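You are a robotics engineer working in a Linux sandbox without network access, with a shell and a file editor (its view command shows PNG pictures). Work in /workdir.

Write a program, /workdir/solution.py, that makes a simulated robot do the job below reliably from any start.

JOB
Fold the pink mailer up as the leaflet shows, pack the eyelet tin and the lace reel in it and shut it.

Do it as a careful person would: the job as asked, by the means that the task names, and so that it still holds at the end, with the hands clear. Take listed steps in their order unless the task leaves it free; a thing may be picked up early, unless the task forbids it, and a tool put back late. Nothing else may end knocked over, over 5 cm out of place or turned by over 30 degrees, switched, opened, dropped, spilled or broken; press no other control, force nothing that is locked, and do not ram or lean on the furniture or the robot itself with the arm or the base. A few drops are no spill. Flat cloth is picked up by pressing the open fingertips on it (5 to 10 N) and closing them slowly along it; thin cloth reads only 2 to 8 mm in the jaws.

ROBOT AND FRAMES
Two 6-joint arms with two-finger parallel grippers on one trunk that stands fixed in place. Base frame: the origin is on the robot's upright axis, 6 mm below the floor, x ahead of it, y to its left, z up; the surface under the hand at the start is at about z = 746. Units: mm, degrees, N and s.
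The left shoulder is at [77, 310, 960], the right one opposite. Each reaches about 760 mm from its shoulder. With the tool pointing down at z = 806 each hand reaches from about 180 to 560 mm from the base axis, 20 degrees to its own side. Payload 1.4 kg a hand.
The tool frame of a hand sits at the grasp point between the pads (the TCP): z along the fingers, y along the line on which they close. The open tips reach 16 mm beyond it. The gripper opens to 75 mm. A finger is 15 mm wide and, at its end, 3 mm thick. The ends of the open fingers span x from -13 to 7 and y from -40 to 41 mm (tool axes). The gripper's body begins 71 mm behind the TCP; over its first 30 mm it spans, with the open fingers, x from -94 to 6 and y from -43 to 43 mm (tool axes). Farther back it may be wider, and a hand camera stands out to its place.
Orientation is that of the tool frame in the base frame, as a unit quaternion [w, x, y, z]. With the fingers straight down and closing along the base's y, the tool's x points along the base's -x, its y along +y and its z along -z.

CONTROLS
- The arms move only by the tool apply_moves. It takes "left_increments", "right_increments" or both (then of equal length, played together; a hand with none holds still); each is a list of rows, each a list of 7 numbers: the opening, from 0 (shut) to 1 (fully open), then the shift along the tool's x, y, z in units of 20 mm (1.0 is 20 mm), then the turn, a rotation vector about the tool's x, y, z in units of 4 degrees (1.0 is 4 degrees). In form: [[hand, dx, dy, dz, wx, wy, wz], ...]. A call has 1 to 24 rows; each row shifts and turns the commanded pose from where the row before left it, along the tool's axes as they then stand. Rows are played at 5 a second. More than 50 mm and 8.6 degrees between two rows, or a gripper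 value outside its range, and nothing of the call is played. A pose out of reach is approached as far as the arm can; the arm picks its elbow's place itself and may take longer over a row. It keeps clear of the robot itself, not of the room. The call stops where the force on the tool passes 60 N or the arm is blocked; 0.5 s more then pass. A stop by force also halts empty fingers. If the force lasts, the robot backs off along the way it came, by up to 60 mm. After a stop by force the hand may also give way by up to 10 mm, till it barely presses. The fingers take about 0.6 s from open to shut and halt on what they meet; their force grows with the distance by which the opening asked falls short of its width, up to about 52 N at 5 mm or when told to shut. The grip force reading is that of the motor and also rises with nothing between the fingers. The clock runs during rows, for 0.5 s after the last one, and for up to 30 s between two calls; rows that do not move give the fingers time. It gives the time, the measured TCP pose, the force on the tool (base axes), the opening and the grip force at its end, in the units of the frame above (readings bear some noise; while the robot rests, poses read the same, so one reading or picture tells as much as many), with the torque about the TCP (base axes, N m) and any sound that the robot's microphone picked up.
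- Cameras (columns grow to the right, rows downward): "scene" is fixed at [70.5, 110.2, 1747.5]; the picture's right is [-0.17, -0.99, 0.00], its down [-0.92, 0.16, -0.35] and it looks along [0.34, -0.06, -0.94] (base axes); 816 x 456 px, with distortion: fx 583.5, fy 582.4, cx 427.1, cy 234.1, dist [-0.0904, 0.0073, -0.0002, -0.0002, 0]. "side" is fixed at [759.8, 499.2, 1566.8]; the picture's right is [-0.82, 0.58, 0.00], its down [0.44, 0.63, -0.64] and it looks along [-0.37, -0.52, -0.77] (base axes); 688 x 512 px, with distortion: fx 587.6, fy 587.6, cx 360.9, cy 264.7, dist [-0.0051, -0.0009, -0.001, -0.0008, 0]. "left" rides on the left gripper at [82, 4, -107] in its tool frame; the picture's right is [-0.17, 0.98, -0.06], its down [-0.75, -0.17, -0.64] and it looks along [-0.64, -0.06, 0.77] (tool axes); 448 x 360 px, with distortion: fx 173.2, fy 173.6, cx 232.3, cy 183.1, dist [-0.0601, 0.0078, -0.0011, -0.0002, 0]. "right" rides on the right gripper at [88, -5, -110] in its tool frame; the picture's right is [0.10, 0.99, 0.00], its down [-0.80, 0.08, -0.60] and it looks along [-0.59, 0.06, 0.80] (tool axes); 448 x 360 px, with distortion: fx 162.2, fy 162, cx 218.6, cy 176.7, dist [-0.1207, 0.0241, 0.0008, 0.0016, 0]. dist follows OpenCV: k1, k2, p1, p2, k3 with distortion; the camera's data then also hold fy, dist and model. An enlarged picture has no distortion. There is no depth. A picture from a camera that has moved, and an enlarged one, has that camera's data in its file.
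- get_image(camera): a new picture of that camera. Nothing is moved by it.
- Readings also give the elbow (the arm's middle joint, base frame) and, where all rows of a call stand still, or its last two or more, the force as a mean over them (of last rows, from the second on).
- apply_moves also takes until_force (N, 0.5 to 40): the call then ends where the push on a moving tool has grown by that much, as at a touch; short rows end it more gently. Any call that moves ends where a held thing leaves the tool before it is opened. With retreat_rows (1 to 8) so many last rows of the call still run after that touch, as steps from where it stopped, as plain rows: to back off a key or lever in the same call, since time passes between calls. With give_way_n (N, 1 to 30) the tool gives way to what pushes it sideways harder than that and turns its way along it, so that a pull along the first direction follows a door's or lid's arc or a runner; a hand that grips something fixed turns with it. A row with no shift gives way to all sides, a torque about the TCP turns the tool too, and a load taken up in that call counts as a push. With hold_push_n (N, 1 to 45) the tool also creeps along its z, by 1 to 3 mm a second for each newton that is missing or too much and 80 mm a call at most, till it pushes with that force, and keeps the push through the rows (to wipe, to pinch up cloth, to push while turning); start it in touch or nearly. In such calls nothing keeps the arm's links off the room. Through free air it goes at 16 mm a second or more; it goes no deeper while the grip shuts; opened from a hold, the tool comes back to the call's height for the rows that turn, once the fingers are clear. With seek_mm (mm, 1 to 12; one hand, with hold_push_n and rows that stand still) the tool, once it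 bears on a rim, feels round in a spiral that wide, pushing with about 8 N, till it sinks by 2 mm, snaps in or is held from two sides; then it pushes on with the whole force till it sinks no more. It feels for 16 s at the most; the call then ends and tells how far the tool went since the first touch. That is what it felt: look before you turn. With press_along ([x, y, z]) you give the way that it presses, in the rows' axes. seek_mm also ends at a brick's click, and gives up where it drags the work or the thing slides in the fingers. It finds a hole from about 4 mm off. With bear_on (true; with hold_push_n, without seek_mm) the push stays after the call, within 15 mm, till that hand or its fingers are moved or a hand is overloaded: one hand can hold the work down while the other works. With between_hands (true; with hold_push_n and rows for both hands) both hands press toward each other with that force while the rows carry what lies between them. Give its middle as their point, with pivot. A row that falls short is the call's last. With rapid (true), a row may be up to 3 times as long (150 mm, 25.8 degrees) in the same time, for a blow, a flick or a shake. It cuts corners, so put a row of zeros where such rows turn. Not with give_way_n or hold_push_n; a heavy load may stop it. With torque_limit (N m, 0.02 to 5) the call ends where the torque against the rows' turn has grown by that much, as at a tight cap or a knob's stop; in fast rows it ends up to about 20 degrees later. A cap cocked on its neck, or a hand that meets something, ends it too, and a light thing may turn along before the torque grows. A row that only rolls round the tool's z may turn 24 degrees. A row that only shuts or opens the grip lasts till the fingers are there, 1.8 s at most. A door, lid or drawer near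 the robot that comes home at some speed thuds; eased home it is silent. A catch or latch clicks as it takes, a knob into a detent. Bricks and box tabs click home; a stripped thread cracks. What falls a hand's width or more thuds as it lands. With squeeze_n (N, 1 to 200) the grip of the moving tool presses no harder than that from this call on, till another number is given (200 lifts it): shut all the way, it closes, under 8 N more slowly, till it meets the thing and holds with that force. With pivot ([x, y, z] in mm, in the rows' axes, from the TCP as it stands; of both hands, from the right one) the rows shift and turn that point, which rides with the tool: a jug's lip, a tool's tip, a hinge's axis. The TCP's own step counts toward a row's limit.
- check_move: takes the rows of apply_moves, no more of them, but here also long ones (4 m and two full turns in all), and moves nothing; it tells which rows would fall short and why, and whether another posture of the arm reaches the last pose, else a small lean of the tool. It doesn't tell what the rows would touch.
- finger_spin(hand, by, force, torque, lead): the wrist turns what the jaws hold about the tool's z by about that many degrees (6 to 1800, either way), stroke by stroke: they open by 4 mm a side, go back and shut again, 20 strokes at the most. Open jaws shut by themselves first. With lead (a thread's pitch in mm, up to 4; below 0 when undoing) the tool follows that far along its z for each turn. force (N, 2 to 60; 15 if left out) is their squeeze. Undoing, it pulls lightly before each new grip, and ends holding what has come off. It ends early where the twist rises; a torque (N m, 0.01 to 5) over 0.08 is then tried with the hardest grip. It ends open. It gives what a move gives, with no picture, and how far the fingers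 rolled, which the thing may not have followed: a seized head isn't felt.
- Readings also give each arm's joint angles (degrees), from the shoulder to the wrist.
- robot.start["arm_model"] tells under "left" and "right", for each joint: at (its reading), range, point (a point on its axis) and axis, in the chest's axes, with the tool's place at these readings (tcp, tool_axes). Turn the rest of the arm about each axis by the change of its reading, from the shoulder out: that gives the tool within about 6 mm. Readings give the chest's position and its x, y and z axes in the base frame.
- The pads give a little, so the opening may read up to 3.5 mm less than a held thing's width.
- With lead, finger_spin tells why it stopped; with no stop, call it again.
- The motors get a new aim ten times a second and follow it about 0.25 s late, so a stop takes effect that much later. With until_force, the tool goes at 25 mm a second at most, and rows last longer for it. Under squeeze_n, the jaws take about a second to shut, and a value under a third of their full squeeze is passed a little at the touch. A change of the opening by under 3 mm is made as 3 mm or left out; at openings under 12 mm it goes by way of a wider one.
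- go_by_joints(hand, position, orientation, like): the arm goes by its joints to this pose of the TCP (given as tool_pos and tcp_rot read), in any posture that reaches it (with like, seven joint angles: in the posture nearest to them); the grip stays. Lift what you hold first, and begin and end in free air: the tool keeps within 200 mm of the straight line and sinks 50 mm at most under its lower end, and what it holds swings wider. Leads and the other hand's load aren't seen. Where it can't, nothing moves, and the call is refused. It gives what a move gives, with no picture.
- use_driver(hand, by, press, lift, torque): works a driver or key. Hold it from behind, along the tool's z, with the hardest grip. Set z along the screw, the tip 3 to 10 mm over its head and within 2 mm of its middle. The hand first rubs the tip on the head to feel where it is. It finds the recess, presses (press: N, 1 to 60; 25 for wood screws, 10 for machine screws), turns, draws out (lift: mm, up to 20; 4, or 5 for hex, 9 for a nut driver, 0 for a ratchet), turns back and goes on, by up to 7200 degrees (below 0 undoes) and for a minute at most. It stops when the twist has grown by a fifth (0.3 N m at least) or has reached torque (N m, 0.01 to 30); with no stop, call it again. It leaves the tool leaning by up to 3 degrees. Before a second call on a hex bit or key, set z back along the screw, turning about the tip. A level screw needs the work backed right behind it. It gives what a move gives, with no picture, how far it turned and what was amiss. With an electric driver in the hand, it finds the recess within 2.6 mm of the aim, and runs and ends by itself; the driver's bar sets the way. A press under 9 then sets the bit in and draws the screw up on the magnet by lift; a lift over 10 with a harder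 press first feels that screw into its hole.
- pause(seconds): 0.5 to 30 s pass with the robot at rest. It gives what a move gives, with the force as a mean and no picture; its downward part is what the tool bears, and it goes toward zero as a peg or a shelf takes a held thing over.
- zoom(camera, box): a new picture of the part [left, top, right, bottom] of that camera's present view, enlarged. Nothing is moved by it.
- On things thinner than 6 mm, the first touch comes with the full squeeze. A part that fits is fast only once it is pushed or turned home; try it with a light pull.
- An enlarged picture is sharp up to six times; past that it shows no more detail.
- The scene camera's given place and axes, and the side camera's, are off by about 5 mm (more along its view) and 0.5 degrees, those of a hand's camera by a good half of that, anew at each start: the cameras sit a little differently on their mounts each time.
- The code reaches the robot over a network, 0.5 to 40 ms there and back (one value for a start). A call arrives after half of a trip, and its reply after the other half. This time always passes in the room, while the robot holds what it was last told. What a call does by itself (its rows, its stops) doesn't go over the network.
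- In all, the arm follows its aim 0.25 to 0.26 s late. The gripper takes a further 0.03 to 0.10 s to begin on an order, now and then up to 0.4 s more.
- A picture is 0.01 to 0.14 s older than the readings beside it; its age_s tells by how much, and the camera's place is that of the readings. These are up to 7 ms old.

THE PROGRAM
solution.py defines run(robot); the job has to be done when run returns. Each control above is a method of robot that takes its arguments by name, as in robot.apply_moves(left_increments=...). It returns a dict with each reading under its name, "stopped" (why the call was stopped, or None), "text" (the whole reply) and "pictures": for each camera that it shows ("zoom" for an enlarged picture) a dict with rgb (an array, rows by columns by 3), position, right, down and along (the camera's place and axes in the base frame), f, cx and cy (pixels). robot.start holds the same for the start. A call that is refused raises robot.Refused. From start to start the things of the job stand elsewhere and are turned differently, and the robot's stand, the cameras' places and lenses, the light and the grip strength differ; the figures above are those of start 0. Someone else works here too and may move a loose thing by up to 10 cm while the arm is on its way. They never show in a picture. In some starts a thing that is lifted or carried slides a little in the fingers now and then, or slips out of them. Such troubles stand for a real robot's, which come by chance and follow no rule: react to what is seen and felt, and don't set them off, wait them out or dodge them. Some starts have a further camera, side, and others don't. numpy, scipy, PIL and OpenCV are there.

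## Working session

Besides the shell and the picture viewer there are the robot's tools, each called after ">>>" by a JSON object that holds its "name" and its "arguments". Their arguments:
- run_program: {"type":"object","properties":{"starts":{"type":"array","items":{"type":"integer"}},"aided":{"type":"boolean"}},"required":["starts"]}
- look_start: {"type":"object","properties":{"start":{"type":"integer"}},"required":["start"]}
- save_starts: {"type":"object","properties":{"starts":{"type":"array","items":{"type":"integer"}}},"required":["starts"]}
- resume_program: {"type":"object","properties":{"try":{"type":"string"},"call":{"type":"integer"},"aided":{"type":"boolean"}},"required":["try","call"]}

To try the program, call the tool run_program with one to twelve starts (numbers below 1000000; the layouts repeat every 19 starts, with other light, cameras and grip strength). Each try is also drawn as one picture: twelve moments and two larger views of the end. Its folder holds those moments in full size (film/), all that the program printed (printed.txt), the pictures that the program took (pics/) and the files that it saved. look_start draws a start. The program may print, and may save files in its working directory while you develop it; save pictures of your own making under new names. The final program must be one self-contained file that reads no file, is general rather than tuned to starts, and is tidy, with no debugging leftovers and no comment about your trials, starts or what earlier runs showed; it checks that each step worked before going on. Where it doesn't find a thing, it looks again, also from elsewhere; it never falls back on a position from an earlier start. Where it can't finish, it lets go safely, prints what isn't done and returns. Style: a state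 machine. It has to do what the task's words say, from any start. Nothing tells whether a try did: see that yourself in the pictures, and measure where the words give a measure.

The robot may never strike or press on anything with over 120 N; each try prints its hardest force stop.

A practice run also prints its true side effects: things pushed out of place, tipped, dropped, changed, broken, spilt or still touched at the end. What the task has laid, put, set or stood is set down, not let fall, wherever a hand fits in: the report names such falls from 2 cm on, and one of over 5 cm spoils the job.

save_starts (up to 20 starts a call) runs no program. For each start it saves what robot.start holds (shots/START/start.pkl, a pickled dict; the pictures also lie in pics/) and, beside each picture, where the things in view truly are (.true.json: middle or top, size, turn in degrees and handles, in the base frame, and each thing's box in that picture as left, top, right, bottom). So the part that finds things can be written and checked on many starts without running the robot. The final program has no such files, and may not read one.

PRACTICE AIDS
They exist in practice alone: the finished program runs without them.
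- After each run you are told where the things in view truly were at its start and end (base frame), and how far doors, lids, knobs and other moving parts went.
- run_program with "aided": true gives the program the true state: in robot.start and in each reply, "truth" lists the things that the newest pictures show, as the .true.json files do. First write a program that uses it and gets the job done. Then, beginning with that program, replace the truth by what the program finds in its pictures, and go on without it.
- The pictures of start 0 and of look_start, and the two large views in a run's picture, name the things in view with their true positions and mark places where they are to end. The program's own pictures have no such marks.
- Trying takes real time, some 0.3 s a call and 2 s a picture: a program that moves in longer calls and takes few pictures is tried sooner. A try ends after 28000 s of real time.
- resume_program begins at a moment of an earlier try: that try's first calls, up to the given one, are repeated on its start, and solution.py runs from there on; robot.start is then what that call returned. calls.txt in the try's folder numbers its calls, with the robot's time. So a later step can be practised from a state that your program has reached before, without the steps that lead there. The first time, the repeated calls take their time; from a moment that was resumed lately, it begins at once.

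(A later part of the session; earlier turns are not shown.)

```bash
cd /workdir && cmp solution.py v/solution_144.py && echo same && wc -l solution.py src/*.py && diff -r src v/src144
```

```text
same
  2459 solution.py
   139 src/a_kin.py
    64 src/b_card.py
   142 src/c_see.py
   152 src/c_tfit.py
   114 src/c_utable.py
   236 src/d_arm.py
    77 src/e_cal.py
   168 src/g_job.py
   570 src/h_fold.py
   460 src/i_room.py
   162 src/j_lid.py
   175 src/z_run.py
  4918 total
diff -r src/i_room.py v/src144/i_room.py
251c251
<     """The ways to take a thing that are within reach. The jaws may be a little askew to the tin."""
---
>     """The ways to take a thing that are within reach. The tin squares itself up in jaws that are a little askew."""
316c316
<         if arm.holds(grasp.width - 9, grasp.width + 7 + job.failures):
---
>         if arm.holds(grasp.width - 9, grasp.width + 7):
331c331
<     if not job.body.arms[grasp.hand].holds(grasp.width - 10, grasp.width + 8 + job.failures):
---
>     if not job.body.arms[grasp.hand].holds(grasp.width - 10, grasp.width + 8):
```

```bash
cd /workdir && cat src/i_room.py
```

```text
# ---------------------------------------------------------------- making room for a step

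HOME = vec(390, -30)
AMPLE = 10
LEAST_ELBOW = 46
RAISED = 14
THING_RADIUS = {'lace reel': 27, 'eyelet tin': 38}
ON_TABLE = vec((-40, 60, 0), (-40, -60, 0), (40, 78, 0), (40, -78, 0))


class DryArm(Arm):
    """An arm that only notes where its moves end, or all their rows."""

    def __init__(self, arm, all_rows):
        vars(self).update(vars(arm), queue=[], stop=None, all_rows=all_rows)

    def pose(self):
        return self.goal

    def holds(self, least, most):
        return True

    def add(self, goal, force, _):
        self.goal, self.force = goal, force
        self.queue.append(self.stop)
        if self.all_rows:
            self.note()

    def to(self, *where, **how):
        super().to(*where, **how)
        self.note()

    def note(self):
        self.stop = self.queue[-1] = (self, self.goal, self.point, self.grip, self.force, self.work)


class Rehearsal(Job):
    """A step that is gone through without moving, to tell by how many millimetres it clears its limits."""

    def __init__(self, job, *acts, avoid=()):
        vars(self).update(vars(job), body=self, angles=dict(job.angles), things=dict(job.things),
                          clicked=set(job.clicked), news='click')
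        self.arms = {hand: DryArm(arm, len(avoid) > 0) for hand, arm in job.body.arms.items()}
        self.left, self.right = self.arms.values()
        self.avoid, self.stages, self.shapes = avoid, {}, {}
        for act in acts:
            act(self)
            self.stand_back(self.left, self.right)
            self.play()
        self.stages, self.shapes = list(self.stages.values()), np.unique(np.vstack(list(self.shapes.values())).round(), axis=0)

    def play(self, **_):
        paths = [arm.queue or [arm.stop] for arm in self.arms.values()]
        for row in range(max(map(len, paths))):
            stops = [stop for path in paths if (stop := path[min(row, len(path) - 1)])]
            self.stages[tuple(map(id, stops))] = stops
        self.shapes[(*self.angles.values(), *self.mailer.flat)] = self.card()
        self.left.queue, self.right.queue = [], []

    def stand_back(self, *arms):
        for arm in arms:
            arm.stop = None
            arm.queue.append(None)

    def pause(self, *_):
        pass

    def glance(self, _):
        """The mailer comes a little nearer as its back wall is turned up."""
        self.set_mailer(self.mailer @ frame(origin=-8 * EX))

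    def stage_margin(self, stops, motion):
        margins, real, commanded = [AMPLE], [], []
        for arm, goal, point, grip, force, work in stops:
            q, room = arm.joints_at(motion @ goal)
            read = arm.read_joints(q)[0]
            middles, radii = arm.balls(q)
            real.append((middles, radii))
            commanded.append(arm_balls(arm.hand, read + arm.yielding(read, point, force), grip))
            fingers, others = np.split(self.table.gaps(middles) - radii, [FINGER_BALLS])
            margins += [2 * room + 4, q[2] - LEAST_ELBOW, fingers.min() + 12, others.min() + 2,
                        chest_gap(commanded[-1]) - CHEST_ROOM - 4]
            if len(self.avoid):
                margins.append((cdist(middles, apply(work, self.avoid)).min(1) - radii).min() - 8)
        return min(margins + [arm_gap(*real) + 4, arm_gap(*commanded) + 7] if len(stops) == 2 else margins)

    def arm_margin(self, margin, floor, motion=np.eye(4)):
        """The least of a margin and those of the arms; the reckoning ends as soon as it is under the floor."""
        for index, stops in enumerate(list(self.stages)):
            if margin <= floor:
                break
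            if (less := self.stage_margin(stops, motion)) < margin:
                margin = less
                self.stages.insert(0, self.stages.pop(index))
        return margin

    def margin(self, floor=-np.inf, motion=np.eye(4)):
        """The margin of card and arms, with the mailer moved. Only card that stays flat may lie under the chest."""
        card = apply(motion, self.shapes)
        swing = np.where(card[:, 2] > self.table.height + RAISED, 35, -100)
        return self.arm_margin(min(self.table.gaps(card).min() + 3, chest_gap((card, swing)),
                                   self.table.inset(apply(motion @ self.mailer, ON_TABLE)).min()), floor, motion)

    def low_points(self):
        """Points where card or a hand comes as low as the things' tops."""
        hands = [apply(goal, HAND_BALLS[:, :3]) + HAND_BALLS[:, 3:] * unit((x, y, -1))
                 for stops in self.stages for _, goal, *_ in stops for x in (-1, 1) for y in (-1, 1)]
        points = np.vstack([self.shapes, *hands])
        return points[points[:, 2] < self.table.height + THING_HEIGHT + 6]


def choose(options, cost, margin):
    """The option whose margin, less its cost, is greatest, and that margin."""
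    best = (-np.inf, None, -np.inf)
    for option in sorted(options, key=cost):
        floor = best[0] + cost(option)
        if floor >= AMPLE:
            break
        if (value := min(margin(option, floor), AMPLE)) > floor:
            best = (value - cost(option), option, value)
    return best[1:]


def raised_card(job):
    card = job.card()
    return card[card[:, 2] > job.table.height + RAISED]


def way_to(job, spot):
    """The poses through which the mailer best slides to a spot, turning all along, late or early, and their margin."""
    def poses(powers):
        for share in np.arange(1, 7) / 6:
            shifted, turned = (blend(job.mailer, spot, share ** power, middle) for power in powers)
            yield frame(origin=apply(shifted, middle) - apply(turned, middle)) @ turned

    def margin(powers, _):
        return min(job.table.gaps(apply(pose @ back, card)).min() for pose in poses(powers)) - now + 5

    card, back, middle = job.card(), inverse(job.mailer), vec(60, 0, 0)
    now = min(job.table.gaps(card).min(), -2)
    best, value = choose(((1, 1), (1, 3), (3, 1)), max, margin)
    return list(poses(best)), value


def best_spot(job, step_margin):
    """The mailer's pose that suits a step best of those that it can be slid to, and its margin."""
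    def margin(spot, floor):
        value = step_margin(floor, spot @ back)
        return min(value, way_to(job, spot)[1] + 10) if value > floor else value

    back = inverse(job.mailer)
    spots = [frame(turn(yaw * EZ), (x, y, job.mailer[2, 3]))
             for x in range(260, 441, 10) for y in range(-210, 151, 20) for yaw in range(-35, 36, 5)]
    return choose(spots, lambda spot: np.linalg.norm(spot[:2, 3] - HOME) / 25 + 8 * abs(spot[1, 0]), margin)


def pull_blank(job, spot):
    """Draws the flat blank nearer, with the fingertips on the table behind its side walls."""
    arms = job.left, job.right
    for arm in arms:
        arm.to((64, 170 * arm.sign, 90), across(arm, 30), CORNER, 0, pace=40)
        arm.to((64, 170 * arm.sign, 8))
    job.body.play()
    for arm in arms:
        arm.to((62, 170 * arm.sign, -2), force=-EZ, pace=3)
        arm.to((45, 170 * arm.sign, -3), force=(-3, 0, -6), pace=4)
    for pose in way_to(job, spot)[0][1::2]:
        job.set_mailer(pose)
        for arm in arms:
            arm.to((45, 170 * arm.sign, -3), force=(-3, 0, -6), pace=7)
        job.body.play()
    for arm in arms:
        arm.to(arm.place() + 8 * EX, rows=2)
        let_up(arm)


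def fold_first_ear(job):
    """Folds the back ear that is easier to reach where the blank lies, or first draws the blank nearer."""
    def cost(option):
        (_, hold, heading, back), pull = option
        return abs(hold[0] - 45) / 12 + abs(heading) / 20 + abs(back) / 4 + (pull and 5 + pull / 30)

    def margin(option, floor):
        spot = job.mailer @ frame(origin=-option[1] * EX)
        return rehearsal(*option[0]).arm_margin(room(option[1]), floor, spot @ inverse(job.mailer))

    @functools.cache
    def room(pull):
        spot = job.mailer @ frame(origin=-pull * EX)
        return min(job.table.inset(apply(spot, ON_TABLE)).min(), way_to(job, spot)[1]) if pull else AMPLE

    @functools.cache
    def rehearsal(hand, *stance):
        return Rehearsal(job, lambda dry: fold_back_ear(dry, dry.arms[hand], *stance))

    stances = itertools.product(HANDS, ((0, 50), (20, 50), (40, 65), (80, 60)), (0, -25, 25, -50, 50), (0, -10, 12))
    ((hand, *stance), pull), _ = choose(itertools.product(stances, (0, 40, 60, 80, 100, 130)), cost, margin)
    if pull:
        pull_blank(job, job.mailer @ frame(origin=-pull * EX))
    else:
        fold_back_ear(job, job.body.arms[hand], *stance)


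def slide_mailer(job, spot, hand, lean):
    """Slides the mailer over the table by its front wall or, with the hand leaning back, by a back ear."""
    arm = job.body.arms[hand]
    if lean is None:
        hold_front_wall(job, arm)
    else:
        take_back_ear(job, arm, lean)
    arm.by(4 * EZ, rows=2)
    held = inverse(job.mailer) @ arm.goal
    for pose in way_to(job, spot)[0]:
        job.set_mailer(pose)
        arm.to(apply(held, arm.point), held[:3, :3], pace=8, swing=2)
    arm.by(-3 * EZ, rows=2)
    job.body.play()
    leave_pinch(arm)


def handles(job):
    """The ways to take hold of the mailer."""
    if job.angles['front'] > 70:
        open_above = job.angles['lid'] + job.angles['flap'] / 5 < 25
        return [(hand, None) for hand in HANDS if open_above and not 20 < job.angles[hand + ' outer'] < 80]
    return [(hand, lean) for hand in HANDS for lean in (0, 15, 30) if job.angles[hand + ' back ear'] > 70]


def shift_mailer(job, spot):
    def margin(handle, floor):
        return Rehearsal(job, lambda dry: slide_mailer(dry, spot, *handle)).arm_margin(AMPLE, floor)

    handle, _ = choose(handles(job), lambda handle: (handle[1] or 0) / 15, margin)
    slide_mailer(job, spot, *handle)


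# ---------------------------------------------------------------- moving and packing the things

GRASP = vec(0, 0, 10)
PACK_LEAN = 35
Grasp = namedtuple('Grasp', 'hand heading lean width askew lengthwise')


def shoulder_bearing(hand, place):
    return np.degrees(np.arctan2(place[1] - 300 * SIGN[hand], place[0] - 60))


def grasps(job, name, leans):
    """The ways to take a thing that are within reach. The jaws may be a little askew to the tin."""
    thing = job.things[name]
    for hand, lean, off in itertools.product(HANDS, leans, range(-180, 180, 10)):
        heading, askew, width = (thing.yaw + off + 180) % 360 - 180, 0, 49
        lengthwise = 'tin' in name and abs(cos(off)) < 0.7
        if 'tin' in name:
            askew, width = abs((off + 45) % 90 - 45), 60 if lengthwise else 42
        grasp, arm = Grasp(hand, heading, lean, width * thing.scale, askew, lengthwise), job.body.arms[hand]
        rotation = turn(heading * EZ) @ across(arm, lean)
        if askew <= (0 if lengthwise else 20) and abs(heading - shoulder_bearing(hand, thing.place)) < 100:
            if arm.joints_at(frame(rotation, thing.place + 10 * EZ - rotation @ GRASP))[1] > -8:
                yield grasp


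def awkwardness(grasp, place):
    return (abs(grasp.heading - shoulder_bearing(grasp.hand, place)) / 40 + grasp.askew / 5 + abs(grasp.lean - 30) / 10
            + 4 * grasp.lengthwise - SIGN[grasp.hand] * place[1] / 100)


def over(arm, place, heading, lean, height, **how):
    """Queues bringing the jaws to a thing's place on the table, or so much higher."""
    arm.work = np.eye(4)
    low = 1.5 + (CORNER - GRASP) @ vec(abs(sin(lean)), 0, cos(lean))
    arm.to(place + (low + height) * EZ, turn(heading * EZ) @ across(arm, lean), GRASP, **how)


def carry_low(job, name, grasp, place, heading):
    """Queues carrying a thing close over the table."""
    arm, start = job.body.arms[grasp.hand], job.things[name].place
    way = np.linspace(start, place, 30)
    gaps = [np.linalg.norm(way - thing.place, axis=1) - 35 for other, thing in job.loose_things().items() if other != name]
    height = np.interp(np.min([job.table.gaps(way), *gaps]), (-30, -10, 35, 36), (48, 30, 30, 14))
    for share in np.linspace(0, 1, 5):
        over(arm, start + share * (place - start), grasp.heading + share * (heading - grasp.heading), grasp.lean, height, pace=20)


def fetch_margin(job, name, grasp, place, heading, floor):
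    def act(dry):
        arm = dry.arms[grasp.hand]
        for height in (60, 0):
            over(arm, job.things[name].place, grasp.heading, grasp.lean, height, grip=74, pace=40, swing=12)
        carry_low(dry, name, grasp, place, heading)

    fingers = job.things[name].place + np.outer((-42, 42), turn(grasp.heading * EZ) @ EY)
    return Rehearsal(job, act, avoid=raised_card(job)).arm_margin(job.table.gaps(fingers).min() + 8, floor)


def pick_up(job, name, grasp):
    """Looks at the thing once more from over it, and takes it. If it is gone, the hand goes back the way it came.

    Glare can hide a thing from the hand's camera: where the scene camera finds it again at the same place, that counts."""
    body, arm, thing = job.body, job.body.arms[grasp.hand], job.things[name]
    park(body, job.other(arm))
    over(arm, thing.place, grasp.heading, grasp.lean, 60, grip=74, pace=40)
    arm.to()
    body.play(squeeze_n=200)
    near = find_thing(job.hand_view(arm), job.table, name, thing.place, 90)
    sharp, found_again = near.match > GOOD_MATCH, np.linalg.norm(thing.place - job.missed_at) < 8
    if near.match > FAINT_MATCH and np.linalg.norm(near.place - thing.place) < 15 or found_again and not sharp:
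        thing = job.things[name] = near if sharp else thing
        over(arm, thing.place, grasp.heading, grasp.lean, 24)
        body.play()
        over(arm, thing.place + arm.lag() / 2, grasp.heading, grasp.lean, 0, pace=8)
        arm.to(grip=0, rows=7)
        body.play(squeeze_n=18)
        if arm.holds(grasp.width - 9, grasp.width + 7 + job.failures):
            job.held = name, grasp
            return
        arm.to(grip=74, rows=4)
    job.things[name], job.missed_at = None, thing.place
    job.moved_aside.discard(name)
    over(arm, thing.place, grasp.heading, grasp.lean, 60)
    job.stand_back(arm)
    body.play()
    raise Trouble(f'the {name} is not where it lay')


def carry_out(job, name, grasp):
    """Plays the queued moves of a hand that holds a thing."""
    job.body.play(loaded=True)
    if not job.body.arms[grasp.hand].holds(grasp.width - 10, grasp.width + 8 + job.failures):
        raise Trouble(f'the {name} has slipped')


def put_down(job, name, grasp, place, heading):
    """Sets the held thing down on the table below it."""
    arm = job.body.arms[grasp.hand]
    over(arm, place, heading, grasp.lean, 0, pace=7)
    carry_out(job, name, grasp)
    job.held = None
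    arm.to(grip=74, rows=4)
    arm.by(60 * EZ)


def put_back(job):
    """Brings a thing that is still in the fingers back to where it lay."""
    (name, grasp), job.held = job.held, None
    arm, place = job.body.arms[grasp.hand], job.things[name].place
    carry_out(job, name, grasp)
    arm.by((job.table.height + 100 - apply(arm.goal, GRASP)[2]) * EZ)
    over(arm, place, grasp.heading, grasp.lean, 90)
    put_down(job, name, grasp, place, grasp.heading)
    job.body.play()


def side_places(job, name, hand, zone):
    """A few places for a thing on one side of the mailer, and the worth of each."""
    start, s = job.things[name].place, SIGN[hand]
    places = vec(*itertools.product(range(280, 651, 10), HOME[1] + s * np.arange(190, 461, 10), [start[2]]))
    zone = np.vstack([zone, job.card(), *(DOT_POINTS + (*HOME + (x, 0), start[2]) for x in (-30, 30))])
    room = np.min([job.table.gaps(places) - 45, job.table.inset(places) - 45, cdist(places, zone).min(1) - 50,
                   *(np.linalg.norm(places - thing.place, axis=1) - 100
                     for other, thing in job.loose_things().items() if other != name)], 0)
    far = np.linalg.norm(places[:, :2] - HOME - (110, 260 * s), axis=1) + 0.3 * np.linalg.norm(places - start, axis=1)
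    worth = np.minimum(room, AMPLE) - far / 25
    for _ in range(4):
        place = places[worth.argmax()]
        yield place, worth.max() + min(job.table.gaps(np.linspace(start, place, 30)).min() + 30, 0)
        worth[np.linalg.norm(places - place, axis=1) < 50] = -1e3


def make_way(job, place):
    """Slides the mailer away from a place that it bars. Tells whether that was of any use."""
    def clearance(motion):
        return (cdist(apply(motion, card)[:, :2], lane[:, :2]).min() - 60) / 4

    def margin(floor, motion):
        value = clearance(motion)
        return value if value <= floor else min(value, max(hold.margin(floor, motion) for hold in holds))

    card, shoulder = job.card(), vec(60, np.copysign(300, place[1] - job.mailer[1, 3]), place[2])
    lane = place + np.outer((0, 50), unit(shoulder - place))
    holds = [Rehearsal(job, lambda dry: slide_mailer(dry, dry.mailer, *handle)) for handle in handles(job)]
    if not holds or clearance(np.eye(4)) > AMPLE - 4:
        return False
    spot, value = best_spot(job, margin)
    if of_use := value > clearance(np.eye(4)) + 4:
        shift_mailer(job, spot)
    return of_use


def set_aside(job, name, zone):
    """Puts a thing where it is clear of these points and easy to take."""
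    start, places = job.place_of(name), {hand: list(side_places(job, name, hand, zone)) for hand in HANDS}
    ways = [(grasp, place, shoulder_bearing(grasp.hand, place) - 45 * SIGN[grasp.hand] * grasp.lengthwise, worth)
            for grasp in grasps(job, name, (-25, -12, 0, 10, 20, 30, 38, 45)) for place, worth in places[grasp.hand]]
    if not ways:
        raise Trouble(f'the {name} is out of reach')
    (grasp, place, heading, _), margin = choose(ways, lambda way: awkwardness(way[0], start) - way[3] + AMPLE,
                                                lambda way, floor: fetch_margin(job, name, *way[:3], floor))
    if margin < -3 and make_way(job, start):
        job.look()
        return set_aside(job, name, zone)
    pick_up(job, name, grasp)
    carry_low(job, name, grasp, place, heading)
    put_down(job, name, grasp, place, heading)
    job.things[name] = job.things[name]._replace(place=place, yaw=heading + 90 * grasp.lengthwise)
    job.moved_aside.add(name)


def pack_grasp(job, name, tray):
    """The best grasp from which a thing can go straight into a tray at this pose, and its margin."""
    place = job.place_of(name)
    return choose([grasp for grasp in grasps(job, name, [PACK_LEAN]) if not grasp.lengthwise],
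                  lambda grasp: awkwardness(grasp, place),
                  lambda grasp, floor: fetch_margin(job, name, grasp, *beside(tray, grasp.hand), floor))


def beside(tray, hand):
    return apply(tray, (-5, 185 * SIGN[hand], -CARD / 2)), turn_of(tray[:3, :3])[2]


def put_in_tray(job, name, grasp, y):
    """Lowers the held thing into the tray. The hand leans toward the middle to stay clear of the wall."""
    arm = job.body.arms[grasp.hand]
    arm.work = job.mailer
    arm.to((-5, 140 * arm.sign, 92), across(arm, PACK_LEAN), GRASP)
    arm.to((0, y, 90), across(arm, PACK_LEAN, -8 * np.sign(y) * arm.sign))
    arm.to((4, y, 45), pace=15)
    carry_out(job, name, grasp)
    arm.to(vec(4, y, 19) + arm.lag() / 2, pace=7)
    carry_out(job, name, grasp)
    job.held = None
    arm.to(grip=arm.width + 7, rows=4)
    arm.by(25 * EZ, pace=8)
    arm.to((-5, y, 95))
    arm.to((-5, 200 * arm.sign, 105), across(arm, PACK_LEAN))


def reach_into_tray(job):
    for arm in (job.left, job.right):
        put_in_tray(job, None, Grasp(arm.hand, 0, PACK_LEAN, 45, 0, False), 30 * arm.sign)
        over(arm, *beside(job.mailer, arm.hand), PACK_LEAN, 30)
        job.stand_back(arm)
        job.body.play()


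def pack(job, name):
    """Puts a thing in the free half of the tray, or first where it can be taken for that."""
    grasp, margin = pack_grasp(job, name, job.mailer)
    if grasp is None or margin < -3 and name not in job.moved_aside:
        set_aside(job, name, job.card())
        return
    arm = job.body.arms[grasp.hand]
    pick_up(job, name, grasp)
    carry_low(job, name, grasp, *beside(job.mailer, grasp.hand))
    carry_out(job, name, grasp)
    y = 27 * (-np.sign(sum(job.packed.values())) or arm.sign)
    put_in_tray(job, name, grasp, y)
    job.packed[name] = y
```

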